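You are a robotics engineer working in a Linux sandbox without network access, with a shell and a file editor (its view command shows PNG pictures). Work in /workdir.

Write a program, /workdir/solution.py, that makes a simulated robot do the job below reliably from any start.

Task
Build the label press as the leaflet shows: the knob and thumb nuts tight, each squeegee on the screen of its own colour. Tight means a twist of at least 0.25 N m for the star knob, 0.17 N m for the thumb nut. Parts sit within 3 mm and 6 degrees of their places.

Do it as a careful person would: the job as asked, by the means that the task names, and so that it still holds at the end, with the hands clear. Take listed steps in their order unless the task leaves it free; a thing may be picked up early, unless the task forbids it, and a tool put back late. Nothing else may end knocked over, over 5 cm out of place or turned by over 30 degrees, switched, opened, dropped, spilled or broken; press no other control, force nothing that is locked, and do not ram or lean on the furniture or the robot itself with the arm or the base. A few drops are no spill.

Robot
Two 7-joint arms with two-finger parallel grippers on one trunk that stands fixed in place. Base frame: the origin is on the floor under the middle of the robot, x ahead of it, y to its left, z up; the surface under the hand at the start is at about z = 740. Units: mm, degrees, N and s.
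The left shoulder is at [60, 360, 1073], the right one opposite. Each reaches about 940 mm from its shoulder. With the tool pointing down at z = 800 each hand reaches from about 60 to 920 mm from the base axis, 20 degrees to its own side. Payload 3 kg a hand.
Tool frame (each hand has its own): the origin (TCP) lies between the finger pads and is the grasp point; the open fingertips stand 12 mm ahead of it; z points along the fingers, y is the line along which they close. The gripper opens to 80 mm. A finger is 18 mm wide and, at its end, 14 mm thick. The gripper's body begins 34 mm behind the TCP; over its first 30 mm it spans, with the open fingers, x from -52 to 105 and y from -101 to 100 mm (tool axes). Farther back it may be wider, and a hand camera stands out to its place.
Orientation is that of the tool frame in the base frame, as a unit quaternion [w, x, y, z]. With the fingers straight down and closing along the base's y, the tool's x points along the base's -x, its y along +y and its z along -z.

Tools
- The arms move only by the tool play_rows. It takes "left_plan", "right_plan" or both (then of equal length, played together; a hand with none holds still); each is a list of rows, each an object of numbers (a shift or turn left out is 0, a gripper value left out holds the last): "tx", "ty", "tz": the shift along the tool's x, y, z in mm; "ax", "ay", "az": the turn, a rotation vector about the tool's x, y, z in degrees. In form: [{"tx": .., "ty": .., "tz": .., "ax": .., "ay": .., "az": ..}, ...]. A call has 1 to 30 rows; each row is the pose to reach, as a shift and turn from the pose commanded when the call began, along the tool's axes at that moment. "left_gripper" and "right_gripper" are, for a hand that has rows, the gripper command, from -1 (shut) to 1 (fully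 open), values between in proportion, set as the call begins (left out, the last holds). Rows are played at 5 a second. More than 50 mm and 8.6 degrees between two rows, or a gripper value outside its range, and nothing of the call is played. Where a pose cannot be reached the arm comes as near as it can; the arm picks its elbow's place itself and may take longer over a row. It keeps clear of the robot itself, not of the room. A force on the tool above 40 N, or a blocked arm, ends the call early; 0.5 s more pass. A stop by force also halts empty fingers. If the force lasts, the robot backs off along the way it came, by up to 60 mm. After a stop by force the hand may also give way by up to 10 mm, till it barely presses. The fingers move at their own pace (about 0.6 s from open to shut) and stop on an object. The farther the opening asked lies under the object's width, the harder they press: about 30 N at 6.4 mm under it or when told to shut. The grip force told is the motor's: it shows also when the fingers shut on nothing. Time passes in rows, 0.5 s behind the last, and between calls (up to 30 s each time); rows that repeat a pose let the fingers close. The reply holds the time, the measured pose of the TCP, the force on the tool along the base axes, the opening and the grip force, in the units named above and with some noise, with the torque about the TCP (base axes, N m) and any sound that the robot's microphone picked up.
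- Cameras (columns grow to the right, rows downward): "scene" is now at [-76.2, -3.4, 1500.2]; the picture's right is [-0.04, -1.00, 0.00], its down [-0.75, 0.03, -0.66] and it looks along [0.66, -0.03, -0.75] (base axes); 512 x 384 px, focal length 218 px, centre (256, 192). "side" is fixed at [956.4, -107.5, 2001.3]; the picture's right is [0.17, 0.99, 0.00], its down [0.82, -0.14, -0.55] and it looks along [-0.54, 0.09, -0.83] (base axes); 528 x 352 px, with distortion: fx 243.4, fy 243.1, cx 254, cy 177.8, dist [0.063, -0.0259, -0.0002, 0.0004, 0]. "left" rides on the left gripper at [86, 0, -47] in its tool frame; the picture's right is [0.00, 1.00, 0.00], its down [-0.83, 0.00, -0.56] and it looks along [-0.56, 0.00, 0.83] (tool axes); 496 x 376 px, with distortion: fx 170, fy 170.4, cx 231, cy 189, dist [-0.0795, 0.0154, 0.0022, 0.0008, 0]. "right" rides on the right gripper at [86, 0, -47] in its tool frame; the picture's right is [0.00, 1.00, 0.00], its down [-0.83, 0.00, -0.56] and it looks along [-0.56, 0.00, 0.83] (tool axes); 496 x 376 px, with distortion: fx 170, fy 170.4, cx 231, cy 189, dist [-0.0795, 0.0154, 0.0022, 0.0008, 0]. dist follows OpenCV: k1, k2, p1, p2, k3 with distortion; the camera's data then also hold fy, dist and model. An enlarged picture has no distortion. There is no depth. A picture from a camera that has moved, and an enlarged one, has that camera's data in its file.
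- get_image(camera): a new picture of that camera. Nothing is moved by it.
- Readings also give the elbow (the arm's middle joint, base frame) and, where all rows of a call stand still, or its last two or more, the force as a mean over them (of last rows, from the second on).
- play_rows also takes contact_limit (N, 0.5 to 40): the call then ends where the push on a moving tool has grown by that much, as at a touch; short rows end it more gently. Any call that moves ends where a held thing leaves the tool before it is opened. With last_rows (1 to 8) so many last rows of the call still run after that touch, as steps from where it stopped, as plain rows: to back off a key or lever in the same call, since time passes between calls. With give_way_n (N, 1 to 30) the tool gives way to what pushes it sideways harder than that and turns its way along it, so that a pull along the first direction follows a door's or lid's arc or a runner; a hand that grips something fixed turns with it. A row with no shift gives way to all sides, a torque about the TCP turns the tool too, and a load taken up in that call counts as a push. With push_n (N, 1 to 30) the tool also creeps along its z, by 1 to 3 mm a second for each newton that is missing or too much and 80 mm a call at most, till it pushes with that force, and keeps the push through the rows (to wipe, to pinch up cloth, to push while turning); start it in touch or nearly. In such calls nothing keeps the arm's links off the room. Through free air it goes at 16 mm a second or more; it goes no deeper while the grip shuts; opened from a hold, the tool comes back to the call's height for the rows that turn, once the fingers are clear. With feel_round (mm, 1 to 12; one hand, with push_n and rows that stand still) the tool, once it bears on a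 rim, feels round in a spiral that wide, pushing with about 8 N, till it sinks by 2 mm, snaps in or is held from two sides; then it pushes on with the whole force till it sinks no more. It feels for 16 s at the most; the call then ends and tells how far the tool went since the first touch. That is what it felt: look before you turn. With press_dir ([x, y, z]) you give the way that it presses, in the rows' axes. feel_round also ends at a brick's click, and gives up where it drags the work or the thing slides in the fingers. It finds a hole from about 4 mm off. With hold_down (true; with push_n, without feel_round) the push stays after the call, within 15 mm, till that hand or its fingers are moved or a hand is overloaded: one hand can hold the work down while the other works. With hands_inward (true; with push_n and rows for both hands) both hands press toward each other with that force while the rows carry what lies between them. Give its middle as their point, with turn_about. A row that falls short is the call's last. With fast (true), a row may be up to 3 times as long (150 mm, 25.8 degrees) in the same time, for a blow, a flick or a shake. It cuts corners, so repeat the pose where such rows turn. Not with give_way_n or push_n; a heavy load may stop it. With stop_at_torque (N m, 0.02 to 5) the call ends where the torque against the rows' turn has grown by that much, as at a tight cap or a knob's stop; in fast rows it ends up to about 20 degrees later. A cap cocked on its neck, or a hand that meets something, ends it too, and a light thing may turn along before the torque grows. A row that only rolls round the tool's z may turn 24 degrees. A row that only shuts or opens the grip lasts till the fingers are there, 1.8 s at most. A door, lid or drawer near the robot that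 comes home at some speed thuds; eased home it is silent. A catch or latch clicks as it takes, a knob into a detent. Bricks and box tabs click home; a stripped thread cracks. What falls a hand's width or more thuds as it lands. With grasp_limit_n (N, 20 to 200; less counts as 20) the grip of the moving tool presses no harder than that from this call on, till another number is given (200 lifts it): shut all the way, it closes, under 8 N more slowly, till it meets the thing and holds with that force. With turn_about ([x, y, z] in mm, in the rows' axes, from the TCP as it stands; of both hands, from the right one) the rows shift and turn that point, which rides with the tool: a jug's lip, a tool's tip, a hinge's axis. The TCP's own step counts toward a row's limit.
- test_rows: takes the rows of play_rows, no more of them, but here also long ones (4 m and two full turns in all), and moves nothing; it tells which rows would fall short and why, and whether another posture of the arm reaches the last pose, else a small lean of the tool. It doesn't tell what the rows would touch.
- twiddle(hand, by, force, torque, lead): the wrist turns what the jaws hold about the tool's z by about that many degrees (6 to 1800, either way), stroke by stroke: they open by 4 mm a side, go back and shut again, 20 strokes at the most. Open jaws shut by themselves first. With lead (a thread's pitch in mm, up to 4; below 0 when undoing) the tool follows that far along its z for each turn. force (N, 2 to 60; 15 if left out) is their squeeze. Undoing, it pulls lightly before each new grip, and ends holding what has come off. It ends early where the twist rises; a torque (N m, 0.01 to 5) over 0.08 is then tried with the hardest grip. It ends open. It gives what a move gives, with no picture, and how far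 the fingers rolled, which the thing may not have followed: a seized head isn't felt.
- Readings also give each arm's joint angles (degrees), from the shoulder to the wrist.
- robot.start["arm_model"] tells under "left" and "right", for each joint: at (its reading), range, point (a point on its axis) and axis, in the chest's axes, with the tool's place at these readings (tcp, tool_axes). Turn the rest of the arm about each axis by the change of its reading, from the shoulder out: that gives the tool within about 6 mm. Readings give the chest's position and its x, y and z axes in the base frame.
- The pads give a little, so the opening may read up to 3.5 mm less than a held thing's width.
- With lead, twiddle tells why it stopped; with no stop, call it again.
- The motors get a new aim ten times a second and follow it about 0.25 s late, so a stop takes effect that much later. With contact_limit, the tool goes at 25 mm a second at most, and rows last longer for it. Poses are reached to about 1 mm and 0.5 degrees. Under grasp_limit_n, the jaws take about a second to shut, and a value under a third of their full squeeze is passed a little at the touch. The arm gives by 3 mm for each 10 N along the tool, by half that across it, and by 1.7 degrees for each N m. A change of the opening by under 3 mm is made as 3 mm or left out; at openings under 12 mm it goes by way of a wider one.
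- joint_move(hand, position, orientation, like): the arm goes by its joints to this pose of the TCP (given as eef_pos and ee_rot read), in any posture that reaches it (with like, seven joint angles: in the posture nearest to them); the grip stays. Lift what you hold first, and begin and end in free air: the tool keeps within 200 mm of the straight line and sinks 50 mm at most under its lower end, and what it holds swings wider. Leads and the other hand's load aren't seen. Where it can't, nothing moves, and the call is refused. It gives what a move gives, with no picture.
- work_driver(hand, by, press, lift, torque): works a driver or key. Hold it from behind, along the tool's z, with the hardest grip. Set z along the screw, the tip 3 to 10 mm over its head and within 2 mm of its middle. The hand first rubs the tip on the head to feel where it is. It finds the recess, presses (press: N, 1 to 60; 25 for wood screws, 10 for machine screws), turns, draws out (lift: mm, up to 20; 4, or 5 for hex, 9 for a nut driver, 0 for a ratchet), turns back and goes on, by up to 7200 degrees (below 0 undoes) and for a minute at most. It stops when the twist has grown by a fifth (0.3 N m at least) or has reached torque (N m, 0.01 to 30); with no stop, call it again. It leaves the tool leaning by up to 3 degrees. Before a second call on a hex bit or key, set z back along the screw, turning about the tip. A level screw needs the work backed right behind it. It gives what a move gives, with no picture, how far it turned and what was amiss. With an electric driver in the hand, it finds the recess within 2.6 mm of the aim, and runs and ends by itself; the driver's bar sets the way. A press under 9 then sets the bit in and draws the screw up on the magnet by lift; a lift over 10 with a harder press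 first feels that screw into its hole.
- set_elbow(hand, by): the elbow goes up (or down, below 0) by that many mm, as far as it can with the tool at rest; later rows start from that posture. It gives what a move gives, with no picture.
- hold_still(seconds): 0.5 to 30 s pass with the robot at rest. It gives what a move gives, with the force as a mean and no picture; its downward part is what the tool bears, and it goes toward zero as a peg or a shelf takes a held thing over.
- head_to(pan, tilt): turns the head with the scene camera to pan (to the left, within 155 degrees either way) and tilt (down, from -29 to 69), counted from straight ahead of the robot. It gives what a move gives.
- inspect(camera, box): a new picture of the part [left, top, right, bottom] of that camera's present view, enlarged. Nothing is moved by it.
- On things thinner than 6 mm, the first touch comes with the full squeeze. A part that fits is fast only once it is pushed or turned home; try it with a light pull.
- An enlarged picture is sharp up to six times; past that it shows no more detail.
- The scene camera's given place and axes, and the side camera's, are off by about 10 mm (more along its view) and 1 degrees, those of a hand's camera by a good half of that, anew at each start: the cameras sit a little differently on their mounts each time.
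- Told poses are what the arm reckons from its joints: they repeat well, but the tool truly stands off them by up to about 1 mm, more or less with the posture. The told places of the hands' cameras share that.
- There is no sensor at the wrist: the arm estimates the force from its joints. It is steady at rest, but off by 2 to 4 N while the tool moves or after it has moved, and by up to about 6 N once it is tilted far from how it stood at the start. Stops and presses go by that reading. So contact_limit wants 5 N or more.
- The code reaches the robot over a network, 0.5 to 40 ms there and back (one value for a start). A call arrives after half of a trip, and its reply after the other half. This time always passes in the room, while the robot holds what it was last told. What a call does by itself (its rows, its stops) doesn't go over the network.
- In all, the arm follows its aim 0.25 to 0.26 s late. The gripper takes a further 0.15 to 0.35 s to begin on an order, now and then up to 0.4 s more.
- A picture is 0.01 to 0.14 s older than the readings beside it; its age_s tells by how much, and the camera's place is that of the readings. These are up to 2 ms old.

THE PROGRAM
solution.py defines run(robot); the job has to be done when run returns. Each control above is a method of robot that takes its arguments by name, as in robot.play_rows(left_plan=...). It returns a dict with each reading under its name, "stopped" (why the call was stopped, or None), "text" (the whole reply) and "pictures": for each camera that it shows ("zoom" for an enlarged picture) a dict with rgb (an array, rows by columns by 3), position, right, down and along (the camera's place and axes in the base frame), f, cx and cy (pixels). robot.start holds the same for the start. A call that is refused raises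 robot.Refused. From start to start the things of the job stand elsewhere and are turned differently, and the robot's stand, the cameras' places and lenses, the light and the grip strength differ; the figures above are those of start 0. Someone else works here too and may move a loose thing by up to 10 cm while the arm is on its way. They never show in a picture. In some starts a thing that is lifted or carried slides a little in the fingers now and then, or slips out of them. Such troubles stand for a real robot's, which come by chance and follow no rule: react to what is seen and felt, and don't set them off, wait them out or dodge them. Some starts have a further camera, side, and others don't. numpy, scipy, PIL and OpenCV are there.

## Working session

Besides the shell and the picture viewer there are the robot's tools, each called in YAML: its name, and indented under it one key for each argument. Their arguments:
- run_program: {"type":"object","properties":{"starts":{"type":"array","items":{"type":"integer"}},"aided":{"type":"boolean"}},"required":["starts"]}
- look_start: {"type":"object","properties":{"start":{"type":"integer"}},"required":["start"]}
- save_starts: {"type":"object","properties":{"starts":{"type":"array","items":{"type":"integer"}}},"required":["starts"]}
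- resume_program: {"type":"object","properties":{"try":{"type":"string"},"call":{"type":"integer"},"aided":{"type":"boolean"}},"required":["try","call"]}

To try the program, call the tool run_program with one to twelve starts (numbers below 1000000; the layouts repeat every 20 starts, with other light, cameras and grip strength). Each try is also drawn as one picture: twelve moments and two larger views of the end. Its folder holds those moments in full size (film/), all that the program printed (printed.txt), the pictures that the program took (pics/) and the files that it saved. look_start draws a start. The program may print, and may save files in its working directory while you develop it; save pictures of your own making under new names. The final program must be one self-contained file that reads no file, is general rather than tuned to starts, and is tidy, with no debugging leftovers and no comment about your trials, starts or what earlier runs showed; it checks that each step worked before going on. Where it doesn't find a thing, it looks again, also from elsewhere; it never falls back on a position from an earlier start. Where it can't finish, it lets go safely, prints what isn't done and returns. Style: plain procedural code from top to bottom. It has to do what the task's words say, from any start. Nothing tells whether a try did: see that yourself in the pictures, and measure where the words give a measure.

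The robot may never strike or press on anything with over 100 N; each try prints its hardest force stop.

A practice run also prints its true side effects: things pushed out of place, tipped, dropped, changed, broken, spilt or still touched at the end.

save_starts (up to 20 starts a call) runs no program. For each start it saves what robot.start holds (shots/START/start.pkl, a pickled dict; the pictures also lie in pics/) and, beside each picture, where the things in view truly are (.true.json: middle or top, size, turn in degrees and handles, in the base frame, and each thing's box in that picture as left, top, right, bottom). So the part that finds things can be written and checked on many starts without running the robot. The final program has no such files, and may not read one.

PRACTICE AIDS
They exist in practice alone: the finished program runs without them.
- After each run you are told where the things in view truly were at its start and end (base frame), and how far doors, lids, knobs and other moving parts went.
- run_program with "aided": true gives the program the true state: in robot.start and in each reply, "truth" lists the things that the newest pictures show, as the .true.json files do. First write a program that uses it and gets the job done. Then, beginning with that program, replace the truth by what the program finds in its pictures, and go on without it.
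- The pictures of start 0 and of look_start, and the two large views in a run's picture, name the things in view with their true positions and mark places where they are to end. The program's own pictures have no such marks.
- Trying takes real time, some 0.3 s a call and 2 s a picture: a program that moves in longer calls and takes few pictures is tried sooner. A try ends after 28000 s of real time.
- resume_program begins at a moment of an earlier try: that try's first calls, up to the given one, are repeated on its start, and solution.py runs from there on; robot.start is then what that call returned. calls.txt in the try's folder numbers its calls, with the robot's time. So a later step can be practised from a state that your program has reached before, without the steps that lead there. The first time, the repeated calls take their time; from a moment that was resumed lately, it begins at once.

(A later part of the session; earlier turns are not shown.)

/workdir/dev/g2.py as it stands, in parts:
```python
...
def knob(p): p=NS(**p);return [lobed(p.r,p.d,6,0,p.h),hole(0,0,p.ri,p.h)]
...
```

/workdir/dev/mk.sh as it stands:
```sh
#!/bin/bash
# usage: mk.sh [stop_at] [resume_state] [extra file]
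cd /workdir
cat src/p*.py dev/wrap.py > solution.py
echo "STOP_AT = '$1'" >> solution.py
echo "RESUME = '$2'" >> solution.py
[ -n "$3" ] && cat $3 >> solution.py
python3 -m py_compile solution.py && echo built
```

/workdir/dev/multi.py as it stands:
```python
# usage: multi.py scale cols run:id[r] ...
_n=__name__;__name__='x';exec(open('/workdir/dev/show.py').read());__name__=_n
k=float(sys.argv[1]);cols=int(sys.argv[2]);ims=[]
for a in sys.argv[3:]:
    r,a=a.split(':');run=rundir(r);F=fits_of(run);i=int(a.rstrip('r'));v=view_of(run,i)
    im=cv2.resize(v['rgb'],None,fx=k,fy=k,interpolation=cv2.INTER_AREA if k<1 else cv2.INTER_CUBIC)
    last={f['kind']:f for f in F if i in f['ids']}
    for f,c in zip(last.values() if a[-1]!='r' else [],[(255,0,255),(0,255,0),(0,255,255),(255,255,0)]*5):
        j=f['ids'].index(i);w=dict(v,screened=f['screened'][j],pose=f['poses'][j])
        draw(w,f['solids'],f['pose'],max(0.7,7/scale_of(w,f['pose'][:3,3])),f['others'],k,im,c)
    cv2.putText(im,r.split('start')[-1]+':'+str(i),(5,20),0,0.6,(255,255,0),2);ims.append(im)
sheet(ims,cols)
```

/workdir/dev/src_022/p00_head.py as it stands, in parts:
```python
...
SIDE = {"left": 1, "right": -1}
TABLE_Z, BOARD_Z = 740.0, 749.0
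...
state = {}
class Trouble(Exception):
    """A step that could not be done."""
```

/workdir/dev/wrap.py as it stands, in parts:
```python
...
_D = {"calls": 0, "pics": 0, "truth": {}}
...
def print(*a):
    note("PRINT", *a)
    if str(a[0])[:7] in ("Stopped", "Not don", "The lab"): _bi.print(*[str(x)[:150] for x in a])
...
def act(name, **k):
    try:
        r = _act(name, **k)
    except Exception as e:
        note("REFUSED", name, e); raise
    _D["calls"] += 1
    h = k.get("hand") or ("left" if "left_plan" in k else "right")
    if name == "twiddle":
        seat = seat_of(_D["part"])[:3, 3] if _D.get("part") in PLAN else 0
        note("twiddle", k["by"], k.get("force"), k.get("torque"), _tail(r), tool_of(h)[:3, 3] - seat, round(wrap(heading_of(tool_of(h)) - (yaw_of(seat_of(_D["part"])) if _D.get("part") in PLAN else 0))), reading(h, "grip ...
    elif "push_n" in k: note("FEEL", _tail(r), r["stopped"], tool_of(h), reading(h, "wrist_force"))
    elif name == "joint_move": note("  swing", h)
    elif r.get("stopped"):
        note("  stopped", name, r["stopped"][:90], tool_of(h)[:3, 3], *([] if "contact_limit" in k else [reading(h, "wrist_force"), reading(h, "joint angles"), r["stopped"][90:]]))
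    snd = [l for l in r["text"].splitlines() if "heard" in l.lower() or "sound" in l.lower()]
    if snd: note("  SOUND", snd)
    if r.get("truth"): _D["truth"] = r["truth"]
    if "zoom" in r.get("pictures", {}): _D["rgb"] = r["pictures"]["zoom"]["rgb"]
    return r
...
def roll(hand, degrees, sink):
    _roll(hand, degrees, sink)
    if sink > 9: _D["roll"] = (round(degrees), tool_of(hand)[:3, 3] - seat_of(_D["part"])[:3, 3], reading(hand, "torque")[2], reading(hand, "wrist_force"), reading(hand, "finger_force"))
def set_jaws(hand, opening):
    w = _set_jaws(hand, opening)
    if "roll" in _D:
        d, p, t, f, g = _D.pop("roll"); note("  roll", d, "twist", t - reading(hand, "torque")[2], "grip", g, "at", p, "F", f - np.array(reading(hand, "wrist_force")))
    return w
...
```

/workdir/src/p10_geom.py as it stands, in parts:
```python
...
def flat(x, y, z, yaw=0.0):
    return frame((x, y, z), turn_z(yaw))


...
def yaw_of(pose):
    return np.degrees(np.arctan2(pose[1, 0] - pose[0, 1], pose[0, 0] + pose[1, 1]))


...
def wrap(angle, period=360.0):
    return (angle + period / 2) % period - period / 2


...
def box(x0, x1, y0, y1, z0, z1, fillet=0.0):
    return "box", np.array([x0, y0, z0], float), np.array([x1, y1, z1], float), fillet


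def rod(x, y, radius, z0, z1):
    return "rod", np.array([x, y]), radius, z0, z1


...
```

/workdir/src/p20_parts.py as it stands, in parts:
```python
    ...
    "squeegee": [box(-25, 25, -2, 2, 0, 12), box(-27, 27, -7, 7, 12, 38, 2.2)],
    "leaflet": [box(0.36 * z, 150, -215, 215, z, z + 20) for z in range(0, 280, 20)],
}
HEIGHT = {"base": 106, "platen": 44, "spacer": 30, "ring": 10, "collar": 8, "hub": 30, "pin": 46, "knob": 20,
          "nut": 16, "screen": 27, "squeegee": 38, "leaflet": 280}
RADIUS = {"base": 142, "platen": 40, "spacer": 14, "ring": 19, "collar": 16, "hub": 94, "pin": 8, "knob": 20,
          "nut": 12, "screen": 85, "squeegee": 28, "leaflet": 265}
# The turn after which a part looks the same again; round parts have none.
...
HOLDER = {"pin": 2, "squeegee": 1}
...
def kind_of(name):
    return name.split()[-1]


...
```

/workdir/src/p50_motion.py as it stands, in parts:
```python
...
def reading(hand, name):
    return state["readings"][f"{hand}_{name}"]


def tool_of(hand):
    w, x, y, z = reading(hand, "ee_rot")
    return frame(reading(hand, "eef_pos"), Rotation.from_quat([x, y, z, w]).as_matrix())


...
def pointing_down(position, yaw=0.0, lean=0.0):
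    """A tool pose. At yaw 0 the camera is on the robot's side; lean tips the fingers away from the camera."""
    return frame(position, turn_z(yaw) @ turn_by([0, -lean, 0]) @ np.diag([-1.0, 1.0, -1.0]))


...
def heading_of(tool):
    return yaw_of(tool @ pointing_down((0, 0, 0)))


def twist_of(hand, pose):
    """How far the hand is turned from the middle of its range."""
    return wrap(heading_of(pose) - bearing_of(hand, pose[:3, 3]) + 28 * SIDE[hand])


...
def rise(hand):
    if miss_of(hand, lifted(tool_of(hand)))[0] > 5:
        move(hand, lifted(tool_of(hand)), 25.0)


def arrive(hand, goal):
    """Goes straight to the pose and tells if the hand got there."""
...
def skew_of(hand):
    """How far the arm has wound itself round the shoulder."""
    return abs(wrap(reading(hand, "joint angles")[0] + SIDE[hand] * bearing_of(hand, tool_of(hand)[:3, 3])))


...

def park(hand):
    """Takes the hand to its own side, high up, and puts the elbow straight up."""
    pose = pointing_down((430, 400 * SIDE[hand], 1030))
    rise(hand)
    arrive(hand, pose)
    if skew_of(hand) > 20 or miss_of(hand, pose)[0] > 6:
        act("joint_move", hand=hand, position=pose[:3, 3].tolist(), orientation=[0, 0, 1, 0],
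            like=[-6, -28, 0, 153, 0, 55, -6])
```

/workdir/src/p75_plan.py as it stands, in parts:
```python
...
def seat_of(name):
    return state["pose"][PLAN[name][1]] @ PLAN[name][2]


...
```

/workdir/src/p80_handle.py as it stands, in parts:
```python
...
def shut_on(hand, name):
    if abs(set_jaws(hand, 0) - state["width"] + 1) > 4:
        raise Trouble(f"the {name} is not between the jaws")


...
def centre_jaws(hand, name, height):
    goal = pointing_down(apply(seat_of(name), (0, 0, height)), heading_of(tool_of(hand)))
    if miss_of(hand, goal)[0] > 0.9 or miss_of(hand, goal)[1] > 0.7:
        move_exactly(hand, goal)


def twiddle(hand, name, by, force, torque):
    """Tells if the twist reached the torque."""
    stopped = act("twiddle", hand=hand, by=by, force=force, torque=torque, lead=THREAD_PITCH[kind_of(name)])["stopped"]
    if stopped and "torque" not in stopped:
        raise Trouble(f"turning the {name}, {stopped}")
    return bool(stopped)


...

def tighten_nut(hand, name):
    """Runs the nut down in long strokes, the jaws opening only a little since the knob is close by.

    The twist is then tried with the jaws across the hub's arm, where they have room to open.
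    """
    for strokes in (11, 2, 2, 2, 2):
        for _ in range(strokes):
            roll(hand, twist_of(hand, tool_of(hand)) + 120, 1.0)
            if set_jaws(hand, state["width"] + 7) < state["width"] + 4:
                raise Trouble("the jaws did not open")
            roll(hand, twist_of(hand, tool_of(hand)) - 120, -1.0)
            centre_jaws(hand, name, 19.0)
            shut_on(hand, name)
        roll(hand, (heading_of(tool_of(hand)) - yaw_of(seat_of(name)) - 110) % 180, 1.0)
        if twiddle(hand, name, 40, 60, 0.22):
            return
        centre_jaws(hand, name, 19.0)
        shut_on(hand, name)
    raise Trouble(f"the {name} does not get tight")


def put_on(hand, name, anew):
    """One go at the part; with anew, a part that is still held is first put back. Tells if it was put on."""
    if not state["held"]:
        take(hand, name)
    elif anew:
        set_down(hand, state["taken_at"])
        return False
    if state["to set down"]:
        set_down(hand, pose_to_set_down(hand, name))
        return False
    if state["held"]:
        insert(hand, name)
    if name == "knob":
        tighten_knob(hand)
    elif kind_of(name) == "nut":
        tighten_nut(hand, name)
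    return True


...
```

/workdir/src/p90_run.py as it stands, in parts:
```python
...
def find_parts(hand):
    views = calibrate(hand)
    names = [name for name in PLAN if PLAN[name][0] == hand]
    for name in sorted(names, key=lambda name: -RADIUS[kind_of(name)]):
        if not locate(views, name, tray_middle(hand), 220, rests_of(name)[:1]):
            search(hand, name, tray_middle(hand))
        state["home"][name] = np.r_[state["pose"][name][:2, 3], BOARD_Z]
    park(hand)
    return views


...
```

run_program:
  starts: [20,41,43,49]
  aided: true

```text
start 20: the program ran to its end; ended at 515 s after 328 calls; force stops 0; side effects: press ring is still touched; picture: runs/024_start20/film.png
truly, at the start (base frame, mm): press base middle [660.0, -7.0, 793.0], turned -72.0 degrees; label platen middle [737.0, -407.0, 771.0], turned -85.0 degrees; spacer tube middle [648.0, -425.0, 764.0], turned -85.0 degrees; brass ring middle [544.0, -213.0, 754.0], turned -85.0 degrees; white collar middle [550.0, -283.0, 753.0], turned -85.0 degrees; cross hub middle [678.0, -267.0, 764.0], turned -85.0 degrees; lock pin middle [568.0, -432.0, 774.0], turned -85.0 degrees; black label screen middle [693.0, 423.0, 762.0], turned -84.0 degrees; black label squeegee middle [674.0, 206.0, 769.0], turned 6.0 degrees; red label screen middle [706.0, 306.0, 762.0], turned -84.0 degrees; red label squeegee middle [753.0, 215.0, 769.0], turned 6.0 degrees; yellow label screen middle [528.0, 405.0, 762.0], turned -84.0 degrees; yellow label squeegee middle [515.0, 188.0, 769.0], turned 6.0 degrees; blue label screen middle [541.0, 288.0, 762.0], turned -84.0 degrees; blue label squeegee middle [594.0, 197.0, 769.0], turned 6.0 degrees; star knob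 middle [552.0, -358.0, 759.0], turned -85.0 degrees
truly, at the end (base frame, mm): press base middle [525.0, -23.0, 793.0], turned -82.0 degrees; label platen middle [453.0, -33.0, 775.0], turned -82.0 degrees; spacer tube middle [575.0, -15.0, 768.0], turned 136.0 degrees; brass ring middle [430.0, -400.0, 1022.0], turned -146.0 degrees; white collar middle [550.0, -283.0, 753.0], turned -85.0 degrees; cross hub middle [678.0, -267.0, 764.0], turned -85.0 degrees; lock pin middle [568.0, -432.0, 774.0], turned -85.0 degrees; black label screen middle [693.0, 423.0, 762.0], turned -84.0 degrees; black label squeegee middle [674.0, 206.0, 769.0], turned 6.0 degrees; red label screen middle [706.0, 306.0, 762.0], turned -84.0 degrees; red label squeegee middle [753.0, 215.0, 769.0], turned 6.0 degrees; yellow label screen middle [528.0, 405.0, 762.0], turned -84.0 degrees; yellow label squeegee middle [515.0, 188.0, 769.0], turned 6.0 degrees; blue label screen middle [541.0, 288.0, 762.0], turned -84.0 degrees; blue label squeegee middle [594.0, 197.0, 769.0], turned 6.0 degrees; star knob middle [552.0, -358.0, 759.0], turned -85.0 degrees
Stopped: the ring could not be fitted
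Stopped: joint_move was refused: it found no way there; nothing moved
Not done: ring, hub, pin, collar, knob, red screen, yellow screen, black screen, blue screen, red nut, yellow nut, black nut, blue nut, red squeegee,

start 41: the program ran to its end; ended at 3190 s after 1842 calls; force stops 0; side effects: none; picture: runs/024_start41/film.png
truly, at the start (base frame, mm): press base middle [674.0, -4.0, 793.0], turned -75.0 degrees; label platen middle [718.0, -407.0, 771.0], turned -90.0 degrees; spacer tube middle [627.0, -416.0, 764.0], turned -90.0 degrees; brass ring middle [544.0, -195.0, 754.0], turned -90.0 degrees; white collar middle [544.0, -265.0, 753.0], turned -90.0 degrees; cross hub middle [672.0, -261.0, 764.0], turned -90.0 degrees; lock pin middle [547.0, -415.0, 774.0], turned -90.0 degrees; black label screen middle [695.0, 423.0, 762.0], turned -91.0 degrees; black label squeegee middle [648.0, 210.0, 769.0], turned -1.0 degrees; red label screen middle [693.0, 305.0, 762.0], turned -91.0 degrees; red label squeegee middle [728.0, 209.0, 769.0], turned -1.0 degrees; yellow label screen middle [529.0, 426.0, 762.0], turned -91.0 degrees; yellow label squeegee middle [488.0, 213.0, 769.0], turned -1.0 degrees; blue label screen middle [527.0, 308.0, 762.0], turned -91.0 degrees; blue label squeegee middle [568.0, 211.0, 769.0], turned -1.0 degrees; star knob middle [538.0, -340.0, 759.0], turned -90.0 degrees
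truly, at the end (base frame, mm): press base middle [527.0, -8.0, 793.0], turned -84.0 degrees; label platen middle [454.0, -16.0, 775.0], turned 96.0 degrees; spacer tube middle [576.0, -2.0, 768.0], turned -57.0 degrees; brass ring middle [576.0, -3.0, 788.0], turned -93.0 degrees; white collar middle [577.0, -2.0, 827.0], turned -53.0 degrees; cross hub middle [577.0, -2.0, 808.0], turned -85.0 degrees; lock pin middle [545.0, -41.0, 796.0], turned 126.0 degrees; black label screen middle [482.0, -11.0, 814.0], turned -85.0 degrees; black label squeegee middle [417.0, -16.0, 835.0], turned -85.0 degrees; red label screen middle [586.0, -97.0, 814.0], turned 6.0 degrees; red label squeegee middle [593.0, -163.0, 835.0], turned 6.0 degrees; yellow label screen middle [672.0, 6.0, 814.0], turned 96.0 degrees; yellow label squeegee middle [738.0, 12.0, 835.0], turned -85.0 degrees; blue label screen middle [568.0, 93.0, 814.0], turned -175.0 degrees; blue label squeegee middle [561.0, 158.0, 835.0], turned 5.0 degrees; star knob middle [577.0, -3.0, 841.0], turned -128.0 degrees
The label press is built.

start 43: the program ran to its end; ended at 3652 s after 2032 calls; force stops 0; side effects: none; picture: runs/024_start43/film.png
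truly, at the start (base frame, mm): press base middle [604.0, 9.0, 793.0], turned -83.0 degrees; label platen middle [730.0, -422.0, 771.0], turned -92.0 degrees; spacer tube middle [640.0, -429.0, 764.0], turned -92.0 degrees; brass ring middle [562.0, -206.0, 754.0], turned -92.0 degrees; white collar middle [560.0, -276.0, 753.0], turned -92.0 degrees; cross hub middle [688.0, -276.0, 764.0], turned -92.0 degrees; lock pin middle [560.0, -427.0, 774.0], turned -92.0 degrees; black label screen middle [724.0, 450.0, 762.0], turned -90.0 degrees; black label squeegee middle [680.0, 236.0, 769.0], turned 0.0 degrees; red label screen middle [723.0, 332.0, 762.0], turned -90.0 degrees; red label squeegee middle [760.0, 235.0, 769.0], turned 0.0 degrees; yellow label screen middle [558.0, 451.0, 762.0], turned -90.0 degrees; yellow label squeegee middle [520.0, 237.0, 769.0], turned 0.0 degrees; blue label screen middle [557.0, 333.0, 762.0], turned -90.0 degrees; blue label squeegee middle [600.0, 236.0, 769.0], turned 0.0 degrees; star knob middle [552.0, -351.0, 759.0], turned -92.0 degrees
truly, at the end (base frame, mm): press base middle [532.0, -4.0, 793.0], turned -80.0 degrees; label platen middle [459.0, -16.0, 775.0], turned -80.0 degrees; spacer tube middle [580.0, 4.0, 768.0], turned 154.0 degrees; brass ring middle [582.0, 4.0, 788.0], turned -88.0 degrees; white collar middle [582.0, 5.0, 827.0], turned -52.0 degrees; cross hub middle [581.0, 5.0, 808.0], turned -81.0 degrees; lock pin middle [551.0, -36.0, 796.0], turned -52.0 degrees; black label screen middle [487.0, -11.0, 814.0], turned -80.0 degrees; black label squeegee middle [680.0, 236.0, 769.0], turned 0.0 degrees; red label screen middle [597.0, -90.0, 814.0], turned 10.0 degrees; red label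 squeegee middle [609.0, -155.0, 835.0], turned 10.0 degrees; yellow label screen middle [675.0, 20.0, 814.0], turned 99.0 degrees; yellow label squeegee middle [538.0, 279.0, 756.0], turned 120.0 degrees; blue label screen middle [565.0, 99.0, 814.0], turned -170.0 degrees; blue label squeegee middle [600.0, 236.0, 769.0], turned 0.0 degrees; star knob middle [581.0, 4.0, 841.0], turned 174.0 degrees
Stopped: the yellow squeegee could not be fitted
Not done: yellow squeegee, black squeegee, blue squeegee

start 49: the program ran to its end; ended at 3180 s after 1780 calls; force stops 0; side effects: none; picture: runs/024_start49/film.png
truly, at the start (base frame, mm): press base middle [593.0, -15.0, 793.0], turned -103.0 degrees; label platen middle [720.0, -437.0, 771.0], turned -94.0 degrees; spacer tube middle [629.0, -441.0, 764.0], turned -94.0 degrees; brass ring middle [560.0, -216.0, 754.0], turned -94.0 degrees; white collar middle [555.0, -285.0, 753.0], turned -94.0 degrees; cross hub middle [683.0, -289.0, 764.0], turned -94.0 degrees; lock pin middle [550.0, -435.0, 774.0], turned -94.0 degrees; black label screen middle [717.0, 415.0, 762.0], turned -92.0 degrees; black label squeegee middle [667.0, 202.0, 769.0], turned -2.0 degrees; red label screen middle [713.0, 297.0, 762.0], turned -92.0 degrees; red label squeegee middle [747.0, 200.0, 769.0], turned -2.0 degrees; yellow label screen middle [551.0, 420.0, 762.0], turned -92.0 degrees; yellow label squeegee middle [507.0, 207.0, 769.0], turned -2.0 degrees; blue label screen middle [547.0, 302.0, 762.0], turned -92.0 degrees; blue label squeegee middle [587.0, 205.0, 769.0], turned -2.0 degrees; star knob middle [545.0, -360.0, 759.0], turned -94.0 degrees
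truly, at the end (base frame, mm): press base middle [527.0, -16.0, 793.0], turned -84.0 degrees; label platen middle [454.0, -23.0, 775.0], turned -85.0 degrees; spacer tube middle [577.0, -11.0, 768.0], turned -151.0 degrees; brass ring middle [577.0, -11.0, 788.0], turned -91.0 degrees; white collar middle [576.0, -11.0, 827.0], turned -51.0 degrees; cross hub middle [577.0, -11.0, 808.0], turned -83.0 degrees; lock pin middle [546.0, -50.0, 796.0], turned -57.0 degrees; black label screen middle [483.0, -22.0, 814.0], turned -83.0 degrees; black label squeegee middle [417.0, -29.0, 835.0], turned -84.0 degrees; red label screen middle [588.0, -105.0, 814.0], turned 7.0 degrees; red label squeegee middle [597.0, -171.0, 835.0], turned 7.0 degrees; yellow label screen middle [672.0, 0.0, 814.0], turned 96.0 degrees; yellow label squeegee middle [738.0, 7.0, 835.0], turned -84.0 degrees; blue label screen middle [566.0, 84.0, 814.0], turned -173.0 degrees; blue label squeegee middle [557.0, 149.0, 835.0], turned 7.0 degrees; star knob middle [577.0, -11.0, 841.0], turned 171.0 degrees
The label press is built.
```

```bash
cd /workdir; sed -n "/== state ring/,\$p" runs/024_start20/log.txt | grep -v "true\|fit " | cut -c1-230 | head -14; for s in 41 49; do echo "--- $s"; grep -E "PRINT|DEV DROP|PLAN.*(set down|lean [1-9])|SETDOWN|FEEL|SOUND" runs/024_start$s/log.txt | sed -E 's/<.*>//' | cut -c1-110 | grep -v "dev drop"; done; echo; for s in 41 43 49; do sed -n "/== state red nut/,\$p" runs/024_start$s/log.txt | grep -E "twiddle [0-9]" | sed -E "s/fingers rolled: //; s/stopped: the twist at the wrist rose to the torque asked for/STOP/; s/'//g" | cut -c1-110; done
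```

```text
[249|423] == state ring
[249|423] PLAN ring tilt 0 low 749.00 lean 0 direct
[267|448] REFUSED joint_move joint_move was refused: it found no way there; nothing moved
[267|448] PRINT ring: joint_move was refused: it found no way there; nothing moved
[269|452] REFUSED joint_move joint_move was refused: it found no way there; nothing moved
[269|452] PRINT ring: joint_move was refused: it found no way there; nothing moved
[271|455] REFUSED joint_move joint_move was refused: it found no way there; nothing moved
[271|455] PRINT ring: joint_move was refused: it found no way there; nothing moved
[273|458] REFUSED joint_move joint_move was refused: it found no way there; nothing moved
[273|458] PRINT ring: joint_move was refused: it found no way there; nothing moved
[275|462] REFUSED joint_move joint_move was refused: it found no way there; nothing moved
[275|462] PRINT ring: joint_move was refused: it found no way there; nothing moved
[277|465] REFUSED joint_move joint_move was refused: it found no way there; nothing moved
[277|465] PRINT ring: joint_move was refused: it found no way there; nothing moved
--- 41
[255|456] DEV DROP platen 55.70 
[275|489] PLAN platen tilt 66 low 749.00 lean 16 set down
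[299|529] SETDOWN platen tilt 0 short -0.83
[475|776] DEV DROP pin 74.09 
[495|806] PLAN pin tilt 90 low 749.00 lean 50 direct
[507|824] PRINT pin: something is in the way at the pin
[526|852] PLAN pin tilt 90 low 749.00 lean 30 direct
[617|984] DEV DROP knob 87.08 
[637|1021] PLAN knob tilt 180 low 748.50 lean 50 set down
[664|1080] SETDOWN knob tilt 100 short 0.62
[682|1113] PLAN knob tilt 90 low 749.00 lean 50 set down
[705|1156] SETDOWN knob tilt 10 short -1.09
[936|1687] DEV DROP red nut 81.78 
[956|1719] PLAN red nut tilt 180 low 748.90 lean 50 set down
[968|1742] PRINT red nut: something is in the way at the red nut
[987|1769] PLAN red nut tilt 180 low 748.90 lean 50 set down
[1001|1795] PRINT red nut: something is in the way at the red nut
[1020|1822] PLAN red nut tilt 180 low 748.90 lean 50 set down
[1034|1848] PRINT red nut: something is in the way at the red nut
[1053|1877] PLAN red nut tilt 180 low 748.90 lean 50 set down
[1083|1928] SETDOWN red nut tilt 105 short -0.39
[1101|1955] PLAN red nut tilt 90 low 749.00 lean 50 set down
[1126|1996] SETDOWN red nut tilt 10 short -0.10
[1152|2036] PRINT red nut: the red nut is not where it was
[1459|2617] DEV DROP blue nut 85.22 
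[1479|2650] PLAN blue nut tilt 90 low 740.00 lean 45 set down
[1506|2691] SETDOWN blue nut tilt 85 short 1.01
[1524|2717] PLAN blue nut tilt 90 low 749.00 lean 50 set down
[1552|2762] SETDOWN blue nut tilt 10 short -0.23
[1587|2810] PRINT blue nut: the right hand was stopped in row 4 (right hand): the held thing left the tool; th
[1834|3179] FEEL ['stopped in row 2 (left hand): it sank and bears again, or is held from two sides; the comma
[1842|3190] PRINT The label press is built.
--- 49
[282|506] DEV DROP spacer 88.18 
[302|537] PLAN spacer tilt 90 low 749.00 lean 50 set down
[325|576] SETDOWN spacer tilt 5 short 0.87
[511|835] FEEL ['stopped in row 2 (right hand): it sank and bears again, or is held from two sides; the comman
[537|869] DEV DROP knob 84.79 
[557|905] PLAN knob tilt 180 low 748.60 lean 50 set down
[580|958] SETDOWN knob tilt 100 short 2.47
[658|1110] PRINT knob: the knob was not found
[693|1180] PLAN knob tilt 90 low 751.30 lean 51 set down
[718|1224] SETDOWN knob tilt 10 short 1.21
[945|1755] DEV DROP red nut 79.99 
[965|1789] PLAN red nut tilt 180 low 748.90 lean 50 set down
[977|1813] PRINT red nut: something is in the way at the red nut
[996|1842] PLAN red nut tilt 180 low 748.90 lean 50 set down
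[1026|1897] SETDOWN red nut tilt 105 short 0.61
[1044|1923] PLAN red nut tilt 90 low 749.00 lean 50 set down
[1073|1970] SETDOWN red nut tilt 10 short 1.10
[1408|2607] PRINT blue nut: the blue nut is not where it was
[1446|2666] DEV DROP blue nut 55.43 
[1466|2695] PLAN blue nut tilt 90 low 749.00 lean 30 set down
[1482|2718] PRINT blue nut: something is in the way at the blue nut
[1501|2744] PLAN blue nut tilt 90 low 749.00 lean 50 set down
[1527|2787] SETDOWN blue nut tilt 10 short 1.35
[1724|3108] PRINT black squeegee: the left hand was stopped in row 3 (left hand): the arm was blocked (hand on
[1772|3169] FEEL ['hardest press of base, trunk or arm so far: 36 N', 'stops so far: 1', 'stopped in row 2 (le
[1780|3180] PRINT The label press is built.

[1249|2226] twiddle 40 60 0.22 [1.0, strokes: 2, STOP] [-0.65  0.53 17.82] 108 36.00 -0.11
[1342|2390] twiddle 40 60 0.22 [40.0, strokes: 1] [-0.25 -0.15 18.22] -111 36.80 -0.08
[1353|2423] twiddle 40 60 0.22 [1.0, strokes: 2, STOP] [-0.25 -0.35 16.92] -70 36.00 -0.08
[1434|2584] twiddle 40 60 0.22 [2.0, strokes: 2, STOP] [-0.59  0.3  17.37] 102 37.10 -0.15
[1694|3006] twiddle 40 60 0.22 [11.0, strokes: 2, STOP] [-0.06  0.11 17.62] -82 37.10 -0.07
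[1018|1836] twiddle 40 60 0.22 [40.0, strokes: 1] [-0.29 -0.64 17.68] 70 37.00 0.03
[1031|1871] twiddle 40 60 0.22 [0.0, strokes: 2, STOP] [-0.39 -0.14 18.28] 108 36.30 0.17
[1114|2035] twiddle 40 60 0.22 [40.0, strokes: 2] [ 0.12 -0.59 17.46] -115 37.70 0.02
[1131|2067] twiddle 40 60 0.22 [40.0, strokes: 1] [ 0.42 -0.89 17.56] -110 37.00 0.02
[1144|2105] twiddle 40 60 0.22 [40.0, strokes: 2] [ 1.12 -1.09 18.06] -108 37.00 0.01
[1157|2142] twiddle 40 60 0.22 [40.0, strokes: 2] [ 0.92 -1.29 17.46] -117 36.60 -0.12
[1170|2171] twiddle 40 60 0.22 [40.0, strokes: 1] [ 0.62 -0.29 17.86] -110 37.00 0.17
[1255|2337] twiddle 40 60 0.22 [2.0, strokes: 2, STOP] [ 1.32 -1.39 17.66] -71 37.40 0.08
[1344|2496] twiddle 40 60 0.22 [40.0, strokes: 1] [-0.31  0.2  17.99] 69 37.70 0.10
[1361|2527] twiddle 40 60 0.22 [40.0, strokes: 1] [ 0.09  0.1  17.59] 70 37.00 0.13
[1374|2565] twiddle 40 60 0.22 [40.0, strokes: 2] [ 0.99 -0.3  17.69] 70 37.00 0.02
[1389|2602] twiddle 40 60 0.22 [2.0, strokes: 2, STOP] [ 0.79  0.3  17.89] 105 37.40 0.03
[1612|2970] twiddle 40 60 0.22 [40.0, strokes: 1] [-0.33 -0.13 17.89] -110 37.00 0.05
[1633|3005] twiddle 40 60 0.22 [40.0, strokes: 1] [-0.33 -0.13 17.59] -110 37.00 -0.08
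[1646|3034] twiddle 40 60 0.22 [40.0, strokes: 1] [-0.23 -0.33 17.89] -110 37.00 -0.01
[1659|3069] twiddle 40 60 0.22 [2.0, strokes: 2, STOP] [ 0.37 -0.83 17.99] -72 37.40 0.02
[1193|2179] twiddle 40 60 0.22 [40.0, strokes: 2] [-0.04  0.02 17.98] 68 36.90 0.06
[1206|2215] twiddle 40 60 0.22 [2.0, strokes: 2, STOP] [-0.04 -0.68 17.78] 104 37.40 0.07
[1295|2386] twiddle 40 60 0.22 [21.0, strokes: 2, STOP] [ 0.12 -0.01 17.83] -91 37.40 0.05
[1386|2558] twiddle 40 60 0.22 [40.0, strokes: 2] [-0.65  0.07 17.31] 67 37.60 0.03
[1399|2595] twiddle 40 60 0.22 [22.0, strokes: 2, STOP] [ 0.05  0.37 17.91] 86 37.40 -0.01
[1627|2981] twiddle 40 60 0.22 [18.0, strokes: 2, STOP] [ 0.12 -0.46 17.85] -91 37.40 0.01
```

```bash
cd /workdir; grep -B4 -m1 "hand on" runs/024_start49/log.txt | cut -c1-330; echo; grep -B3 "blue nut is not where" runs/024_start49/log.txt | cut -c1-150; echo; grep -h -B1 "in the way" runs/024_start4[19]/log.txt | grep stopped | sed -E 's/play_rows stopped.*the \[/ [/' ; echo; sed -n "/== state yellow squeegee/,\$p" runs/024_start43/log.txt | grep -E "PRINT|PLAN|SETDOWN|locate" | cut -c1-130 | head -14; grep -E "^ *(26[0-9]|25[89]) " runs/024_start20/calls.txt | cut -c1-200 | tail -4; grep -c swing runs/024_*/log.txt
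```

```text
[1713|3091]    fit squeegee [280, 281] sup 0.64 d <0.11 0.56 2.71 | 0.00 0.00 -0.04> at [667.75 201.72 748.2 ] -1.50 tilt 0
[1713|3091]    fit squeegee [281] sup 0.93 d <0.87 0.04 0.03 | -0.00 0.00 0.07> at [668.62 201.76 748.23] -1.40 tilt 0
[1720|3100]    true 282 black label squeegee [667. 202. 769.] -1.00 tilt 0 in tool [ 1.79  0.32 11.7 ] 
[1720|3100]    fit squeegee [282] sup 0.84 d <0.21 -0.25 0.18 | -0.02 -0.01 0.52> at [668.83 201.49 748.41] -0.90 tilt 0
[1724|3108]   stopped play_rows stopped in row 3 (left hand): the arm was blocked (hand on something outside); the command [674.1 234.8 869.1] [ 1.8 -3.  -2.3] [ 35.5  51.2  -5.8  91.4 -71.   93.8 -35.4] ed pose is now the measured one

[1404|2600] == state blue nut
[1404|2600] PLAN blue nut tilt 0 low 749.00 lean 0 direct
[1408|2607]    fit nut [233] sup 0.25 d <0.76 0.14 -0.00 | -0.00 0.00 0.00> at [ 479.05 -355.54  749.01] 0.00 tilt 0
[1408|2607] PRINT blue nut: the blue nut is not where it was

[506|823]   stopped  [ 591.8 -390.3  777.1]
[967|1741]   stopped  [ 483.5 -396.6  789.5]
[1000|1794]   stopped  [ 482.8 -397.8  789.2]
[1033|1847]   stopped  [ 483.7 -395.9  768.2]
[976|1812]   stopped play_rows stopped in row 9 (right hand): the force on the tool changed by as much as was asked; the  [ 475.1 -203.7  802.9]
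[1481|2717]   stopped  [ 509.7 -428.   785.6]

[1698|3119] PLAN yellow squeegee tilt 0 low 750.00 lean 0 direct
[1720|3150] PRINT yellow squeegee: dev drop
[1729|3163] locate yellow squeegee True <553.01 286.92 756.00 | 80.62 -47.49 -47.49>
[1738|3178] locate yellow squeegee True <553.36 287.39 756.00 | 80.70 -47.28 -47.28>
[1738|3178] PLAN yellow squeegee tilt 90 low 749.00 lean 0 set down
[1752|3198] PRINT yellow squeegee: something is in the way at the yellow squeegee
[1762|3211] locate yellow squeegee True <553.47 287.13 756.00 | 80.53 -47.71 -47.71>
[1771|3227] locate yellow squeegee True <553.17 287.32 756.01 | 80.64 -47.43 -47.43>
[1771|3227] PLAN yellow squeegee tilt 90 low 749.00 lean 0 set down
[1784|3250] PRINT yellow squeegee: something is in the way at the yellow squeegee
[1794|3267] locate yellow squeegee True <553.48 287.07 756.00 | 80.47 -47.84 -47.84>
[1803|3283] locate yellow squeegee True <553.73 287.53 755.96 | 80.73 -47.20 -47.20>
[1803|3283] PLAN yellow squeegee tilt 90 low 749.00 lean 0 set down
[1817|3303] PRINT yellow squeegee: something is in the way at the yellow squeegee
266 444.6 s play_rows
267 447.9 s play_rows
268 450.4 s hold_still
269 452.0 s play_rows
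runs/024_start20/log.txt:1
runs/024_start41/log.txt:2
runs/024_start43/log.txt:4
runs/024_start49/log.txt:3
```

```bash
cd /workdir; grep -E "^\[(174[0-9]|175[0-2])\|" runs/024_start43/log.txt | grep -E "fit|stopped" | cut -c1-170; grep -E "^\[(97[0-6])\|" runs/024_start49/log.txt | grep -E "fit" | cut -c1-100;  grep -E "^\[(96[0-7])\|" runs/024_start41/log.txt | grep -E "fit" | cut -c1-100; grep -E "^\[(46[0-9]|50[0-6])\|" runs/024_start41/log.txt | grep -E "fit" | cut -c1-100
```

```text
[1742|3186]    fit squeegee [235] sup 0.85 d <0.52 0.37 -0.07 | 0.00 -0.00 0.30> at [553.82 287.87 755.92] -60.40 tilt 90
[1746|3190]    fit squeegee [236] sup 0.79 d <-0.56 -0.39 -0.25 | -0.01 0.02 -0.19> at [553.3  287.41 755.66] -60.60 tilt 90
[1751|3197]   stopped play_rows stopped in row 13 (left hand): the force on the tool changed by as much as was asked; the  [522.9 270.3 773.6]
[973|1808]    fit nut [193] sup 0.58 d <0.38 0.13 0.01 | -0.00 0.00 -0.00> at [ 475.23 -203.9   764.
[960|1731]    fit nut [178] sup 0.50 d <0.17 0.05 0.02 | 0.00 0.00 -0.00> at [ 483.73 -397.03  764.8
[964|1736]    fit nut [179] sup 0.54 d <-0.36 0.36 0.01 | 0.00 0.00 -0.00> at [ 483.38 -396.67  764.
[463|759]    fit pin [87, 88] sup 0.82 d <-0.32 0.09 3.21 | 0.00 0.00 0.00> at [ 547.85 -415.66  749
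[463|759]    fit pin [88] sup 0.86 d <-0.13 0.20 0.01 | -0.00 -0.00 -0.00> at [ 547.72 -415.46  749.
[503|818]    fit pin [96] sup 0.84 d <0.14 0.50 0.01 | -0.00 0.00 -0.14> at [ 614.06 -353.11  756.92
```

```bash
cd /workdir/dev; python3 multi.py 0.6 5 024_start43:236 024_start43:231r 024_start41:87 024_start41:88 024_start41:179 024_start41:173r 024_start49:193 024_start49:188r 024_start41:96 024_start41:90r
```

```text
(no output)
```

View /workdir/dev/m.png

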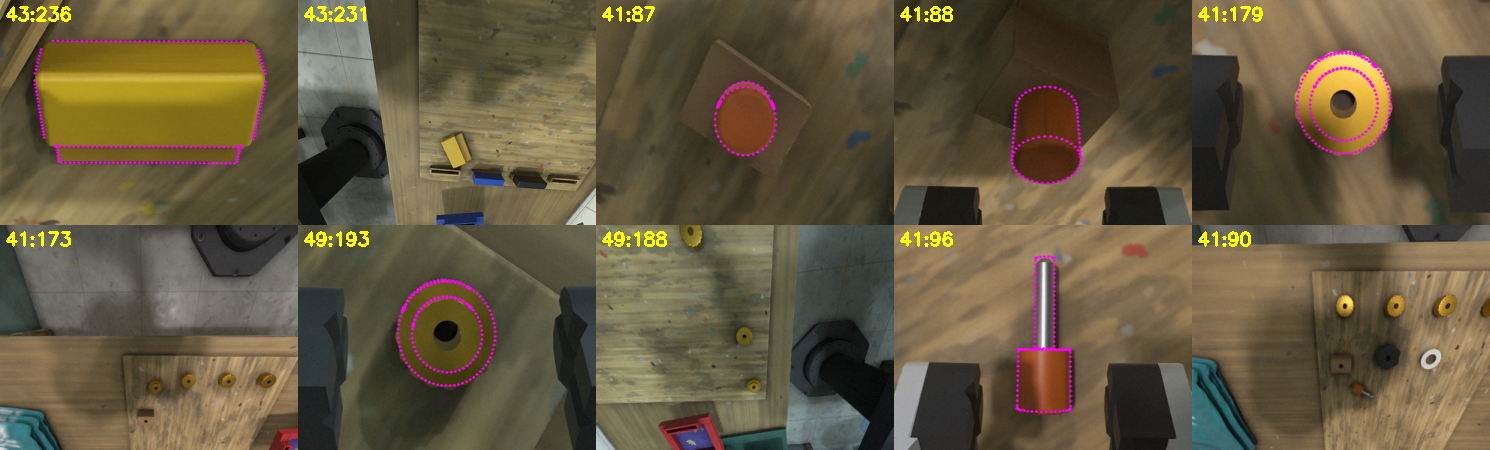

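```bash
cd /workdir; ls runs/024_start20 | head -20 | tr '\n' ' '; cat > dev/jm.py <<'EOF'
def run(robot):
    state.update(robot=robot, readings=robot.start, settled=True)
    h = "right"
    def show(t): _bi.print(t, np.round(reading(h, "joint angles")), np.round(tool_of(h)[:3, 3]), round(skew_of(h)), np.round(reading(h, "elbow")))
    show("start")
    _bi.print([j["range"] for j in robot.start["arm_model"]["right"]["joints"]] if "arm_model" in robot.start and "joints" in robot.start["arm_model"]["right"] else str(robot.start.get("arm_model"))[:200])
    for pos, like in (((430, -400, 1030), [-6, -28, 0, 153, 0, 55, -6]), ((550, -400, 1050), [-5, -8, 0, 130, 0, 58, -5]), ((620, -360, 1080), [0, 5, 0, 112, 0, 63, 0])):
        try:
            arrive(h, pointing_down(pos)); show("arrived")
            act("joint_move", hand=h, position=list(map(float, pos)), orientation=[0, 0, 1, 0], like=like); show("swung")
            break
        except Trouble as t: _bi.print(pos, str(t)[:100])
EOF
dev/mk.sh "" "" dev/jm.py
```

```text
calls.txt film film.png fits.pkl log.txt pics printed.txt solution.py state_128.pkl state_249.pkl state_95.pkl v built
```

resume_program:
  try: "runs/024_start20"
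  call: 267
  aided: true

```text
start 20: the program ran to its end; ended at 452 s after 6 calls; force stops 0; side effects: press ring is still touched; picture: runs/025_start20/film.png
truly, at the start (base frame, mm): press base middle [660.0, -7.0, 793.0], turned -72.0 degrees; label platen middle [737.0, -407.0, 771.0], turned -85.0 degrees; spacer tube middle [648.0, -425.0, 764.0], turned -85.0 degrees; brass ring middle [544.0, -213.0, 754.0], turned -85.0 degrees; white collar middle [550.0, -283.0, 753.0], turned -85.0 degrees; cross hub middle [678.0, -267.0, 764.0], turned -85.0 degrees; lock pin middle [568.0, -432.0, 774.0], turned -85.0 degrees; black label screen middle [693.0, 423.0, 762.0], turned -84.0 degrees; black label squeegee middle [674.0, 206.0, 769.0], turned 6.0 degrees; red label screen middle [706.0, 306.0, 762.0], turned -84.0 degrees; red label squeegee middle [753.0, 215.0, 769.0], turned 6.0 degrees; yellow label screen middle [528.0, 405.0, 762.0], turned -84.0 degrees; yellow label squeegee middle [515.0, 188.0, 769.0], turned 6.0 degrees; blue label screen middle [541.0, 288.0, 762.0], turned -84.0 degrees; blue label squeegee middle [594.0, 197.0, 769.0], turned 6.0 degrees; star knob middle [552.0, -358.0, 759.0], turned -85.0 degrees
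truly, at the end (base frame, mm): press base middle [525.0, -23.0, 793.0], turned -82.0 degrees; label platen middle [453.0, -33.0, 775.0], turned -82.0 degrees; spacer tube middle [575.0, -15.0, 768.0], turned 136.0 degrees; brass ring middle [620.0, -362.0, 1072.0], turned -146.0 degrees; white collar middle [550.0, -283.0, 753.0], turned -85.0 degrees; cross hub middle [678.0, -267.0, 764.0], turned -85.0 degrees; lock pin middle [568.0, -432.0, 774.0], turned -85.0 degrees; black label screen middle [693.0, 423.0, 762.0], turned -84.0 degrees; black label squeegee middle [674.0, 206.0, 769.0], turned 6.0 degrees; red label screen middle [706.0, 306.0, 762.0], turned -84.0 degrees; red label squeegee middle [753.0, 215.0, 769.0], turned 6.0 degrees; yellow label screen middle [528.0, 405.0, 762.0], turned -84.0 degrees; yellow label squeegee middle [515.0, 188.0, 769.0], turned 6.0 degrees; blue label screen middle [541.0, 288.0, 762.0], turned -84.0 degrees; blue label squeegee middle [594.0, 197.0, 769.0], turned 6.0 degrees; star knob middle [552.0, -358.0, 759.0], turned -85.0 degrees
start [-136.   42.  132.  151.  -33.   64.   21.] [ 429. -400. 1030.] 129 [ -18. -523. 1345.]
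{'left': {'at': [11.69, 0.42, 4.78, 119.99, -0.05, 59.57, 16.47], 'range': [[-164.0, 164.0], [-99.0, 99.0], [-164.0, 164.0], [6.0, 174.0], [-164.0, 164.0], [-33.0, 179.0], [-209.0, 119.0]], 'point': [
arrived [-136.   42.  132.  152.  -34.   64.   22.] [ 430. -400. 1030.] 130 [ -19. -522. 1346.]
(430, -400, 1030) joint_move was refused: it found no way there; nothing moved
arrived [-117.   19.  116.  130.  -20.   60.   11.] [ 550. -400. 1050.] 113 [  94. -456. 1383.]
(550, -400, 1050) joint_move was refused: it found no way there; nothing moved
arrived [-105.   -7.  103.  115.    8.   64.   -6.] [ 620. -362. 1080.] 105 [ 153. -325. 1384.]
(620, -360, 1080) joint_move was refused: it found no way there; nothing moved
```

```bash
cd /workdir; cat > dev/jm.py <<'EOF'
def run(robot):
    state.update(robot=robot, readings=robot.start, settled=True)
    h = "right"
    def show(t): _bi.print(t, np.round(reading(h, "joint angles")), np.round(tool_of(h)[:3, 3]), round(skew_of(h)))
    def jm(pos, like):
        try:
            act("joint_move", hand=h, position=list(map(float, pos)), orientation=[0, 0, 1, 0], like=list(map(float, like))); show("swung")
        except Trouble as t: _bi.print("refused", np.round(like))
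    P = (430, -400, 1030); N = np.array([-6, -28, 0, 153, 0, 55, -6.0])
    for share in (0.25, 0.25, 0.5, 1.0):
        q = np.array(reading(h, "joint angles")); jm(P, q + share * (N - q))
    P = (600, -360, 1060); N = np.array([0, 2, 0, 120, 0, 58, 0.0])
    arrive(h, pointing_down(P)); show("arrived")
    for share in (1.0, 0.5, 0.25, 0.5, 1.0):
        q = np.array(reading(h, "joint angles")); jm(P, q + share * (N - q))
EOF
dev/mk.sh "" "" dev/jm.py
```

```text
built
```

resume_program:
  try: "runs/024_start20"
  call: 267
  aided: true

```text
start 20: the program ran to its end; ended at 460 s after 10 calls; force stops 0; side effects: press ring is still touched; picture: runs/026_start20/film.png
truly, at the start (base frame, mm): press base middle [660.0, -7.0, 793.0], turned -72.0 degrees; label platen middle [737.0, -407.0, 771.0], turned -85.0 degrees; spacer tube middle [648.0, -425.0, 764.0], turned -85.0 degrees; brass ring middle [544.0, -213.0, 754.0], turned -85.0 degrees; white collar middle [550.0, -283.0, 753.0], turned -85.0 degrees; cross hub middle [678.0, -267.0, 764.0], turned -85.0 degrees; lock pin middle [568.0, -432.0, 774.0], turned -85.0 degrees; black label screen middle [693.0, 423.0, 762.0], turned -84.0 degrees; black label squeegee middle [674.0, 206.0, 769.0], turned 6.0 degrees; red label screen middle [706.0, 306.0, 762.0], turned -84.0 degrees; red label squeegee middle [753.0, 215.0, 769.0], turned 6.0 degrees; yellow label screen middle [528.0, 405.0, 762.0], turned -84.0 degrees; yellow label squeegee middle [515.0, 188.0, 769.0], turned 6.0 degrees; blue label screen middle [541.0, 288.0, 762.0], turned -84.0 degrees; blue label squeegee middle [594.0, 197.0, 769.0], turned 6.0 degrees; star knob middle [552.0, -358.0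, 759.0], turned -85.0 degrees
truly, at the end (base frame, mm): press base middle [525.0, -23.0, 793.0], turned -82.0 degrees; label platen middle [453.0, -33.0, 775.0], turned -82.0 degrees; spacer tube middle [575.0, -15.0, 768.0], turned 136.0 degrees; brass ring middle [600.0, -360.0, 1051.0], turned -145.0 degrees; white collar middle [550.0, -283.0, 753.0], turned -85.0 degrees; cross hub middle [678.0, -267.0, 764.0], turned -85.0 degrees; lock pin middle [568.0, -432.0, 774.0], turned -85.0 degrees; black label screen middle [693.0, 423.0, 762.0], turned -84.0 degrees; black label squeegee middle [674.0, 206.0, 769.0], turned 6.0 degrees; red label screen middle [706.0, 306.0, 762.0], turned -84.0 degrees; red label squeegee middle [753.0, 215.0, 769.0], turned 6.0 degrees; yellow label screen middle [528.0, 405.0, 762.0], turned -84.0 degrees; yellow label squeegee middle [515.0, 188.0, 769.0], turned 6.0 degrees; blue label screen middle [541.0, 288.0, 762.0], turned -84.0 degrees; blue label squeegee middle [594.0, 197.0, 769.0], turned 6.0 degrees; star knob middle [552.0, -358.0, 759.0], turned -85.0 degrees
swung [-133.   43.  130.  151.  -35.   65.   22.] [ 430. -400. 1030.] 127
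swung [-131.   46.  128.  151.  -38.   67.   24.] [ 430. -400. 1030.] 124
refused [-68.   9.  64. 152. -19.  61.   9.]
refused [ -6. -28.   0. 153.   0.  55.  -6.]
arrived [-91.  15.  95. 121. -17.  61.  13.] [ 600. -359. 1061.] 91
swung [-28.  -1.  28. 121.   0.  60.  -0.] [ 600. -360. 1060.] 28
swung [-28.  -1.  28. 121.   0.  60.  -0.] [ 600. -360. 1060.] 28
swung [-28.  -1.  28. 121.   0.  60.  -0.] [ 600. -360. 1060.] 28
swung [-28.  -1.  28. 121.   0.  60.  -0.] [ 600. -360. 1060.] 28
swung [-28.  -1.  28. 121.   0.  60.  -0.] [ 600. -360. 1060.] 28
```

```bash
cd /workdir; python3 - <<'EOF'
def sub(p,a,b):
    s=open(p).read(); assert s.count(a)==1,(p,a,s.count(a)); open(p,'w').write(s.replace(a,b))
M='src/p50_motion.py'; H='src/p80_handle.py'
s=open(M).read(); a=s.index('def park(')
s=s[:a]+'''def unwind(hand, ahead, shoulder, elbow):
    """Takes the hand high up on its own side, so far ahead, with its joints bent about so. Tells if that worked."""
    pose = pointing_down((ahead, 400 * SIDE[hand], 1030))
    if not arrive(hand, pose) or skew_of(hand) > 20:
        try:
            act("joint_move", hand=hand, position=pose[:3, 3].tolist(), orientation=[0, 0, 1, 0],
                like=[-6, shoulder, 0, elbow, 0, 55, -6])
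        except Trouble:
            return False
    return True


def park(hand):
    """Takes the hand out of the way. An arm that is wound up far can only unwind while its upper arm stands upright."""
    rise(hand)
    for ahead in (590, 560, 620):
        if unwind(hand, 430, -28, 153):
            break
        unwind(hand, ahead, 0, 125)
'''
open(M,'w').write(s)
s=open(H).read(); a=s.index('def tighten_nut'); b=s.index('def put_on')
s=s[:a]+'''def take_fresh_hold(hand, name, degrees):
    """Opens the jaws only a little, since the knob is close by, turns the hand back so far and shuts them again."""
    if set_jaws(hand, state["width"] + 7) < state["width"] + 4:
        raise Trouble("the jaws did not open")
    roll(hand, -degrees, -1.0)
    centre_jaws(hand, name, 19.0)
    shut_on(hand, name)


def tighten_nut(hand, name):
    """Runs the nut down in long strokes, then tries the twist with the jaws across the hub's arm, clear of the knob."""
    for strokes in (11, 2, 2, 2, 2):
        for stroke in range(strokes):
            if stroke or strokes < 11:
                take_fresh_hold(hand, name, 120 - twist_of(hand, tool_of(hand)))
            roll(hand, twist_of(hand, tool_of(hand)) + 120, 1.0)
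        take_fresh_hold(hand, name, 40 + (yaw_of(seat_of(name)) + 70 - heading_of(tool_of(hand))) % 180)
        if twiddle(hand, name, 40, 60, 0.22):
            return
    raise Trouble(f"the {name} does not get tight")


'''+s[b:]
open(H,'w').write(s)
sub(H,'''    for strokes in (11, 2, 2, 2, 2):
        for stroke in range(strokes):
            if stroke or strokes < 11:
                take_fresh_hold(hand, name, 120 - twist_of(hand, tool_of(hand)))
            roll(hand, twist_of(hand, tool_of(hand)) + 120, 1.0)
''','''    roll(hand, twist_of(hand, tool_of(hand)) + 120, 1.0)
    for strokes in (10, 2, 2, 2, 2):
        for _ in range(strokes):
            take_fresh_hold(hand, name, 120 - twist_of(hand, tool_of(hand)))
            roll(hand, twist_of(hand, tool_of(hand)) + 120, 1.0)
''')
sub('src/p20_parts.py','''    "leaflet": [box(0.36''','''    "pin-holder": [rod(0, 0, 20, 0, 28)],
    "squeegee-holder": [box(-29, 29, -6, 6, 0, 12)],
    "leaflet": [box(0.36''')
sub('src/p20_parts.py','''"squeegee": 38, "leaflet": 280}''','''"squeegee": 38, "pin-holder": 28, "squeegee-holder": 12, "leaflet": 280}''')
sub('src/p20_parts.py','''"squeegee": 28, "leaflet": 265}''','''"squeegee": 28, "pin-holder": 20, "squeegee-holder": 30, "leaflet": 265}''')
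sub('src/p90_run.py','''        state["home"][name] = np.r_[state["pose"][name][:2, 3], BOARD_Z]
''','''        state["home"][name] = np.r_[state["pose"][name][:2, 3], BOARD_Z]
        if kind_of(name) in HOLDER:
            state["pose"][name + "-holder"] = flat(*state["home"][name], yaw_of(state["pose"][name]))
''')
sub('dev/wrap.py','''    if name == "twiddle":''','''    if reading(h, "finger_force") > 5: _D["grip"] = reading(h, "finger_force")
    if name == "twiddle":''')
sub('dev/wrap.py','''reading(h, "gripper_width"), reading(h, "torque")[2])''','''reading(h, "gripper_width"), "grip", _D.get("grip"))''')
EOF
grep -n "def outline_matches" -A12 src/p70_find.py | tail -6
cat > dev/jm.py <<'EOF'
def run(robot):
    state.update(robot=robot, readings=robot.start, settled=True)
    park("right"); _bi.print(np.round(reading("right", "joint angles")), tool_of("right")[:3, 3], _D["calls"])
EOF
dev/mk.sh "" "" dev/jm.py
```

```text
120-        near = norm(points[:, :2] - pose[:2, 3], axis=1) < 150
121-        paint.ravel()[np.flatnonzero(near)[distance_to(solids, apply(inv(pose), points[near])) < 2]] = 0
122-    period = 360 if 0 < tilt_of(rest) < 179 else PERIOD.get(kind, 1)
123-    yaws = np.arange(0, period, min(15.0, 250 / RADIUS[kind]))
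124-    scores = np.array([cv2.filter2D(paint, -1, outline_kernel(kind, flat(0, 0, 0, yaw) @ rest, level),
125-                                    borderType=cv2.BORDER_CONSTANT).ravel() for yaw in yaws])
built
```

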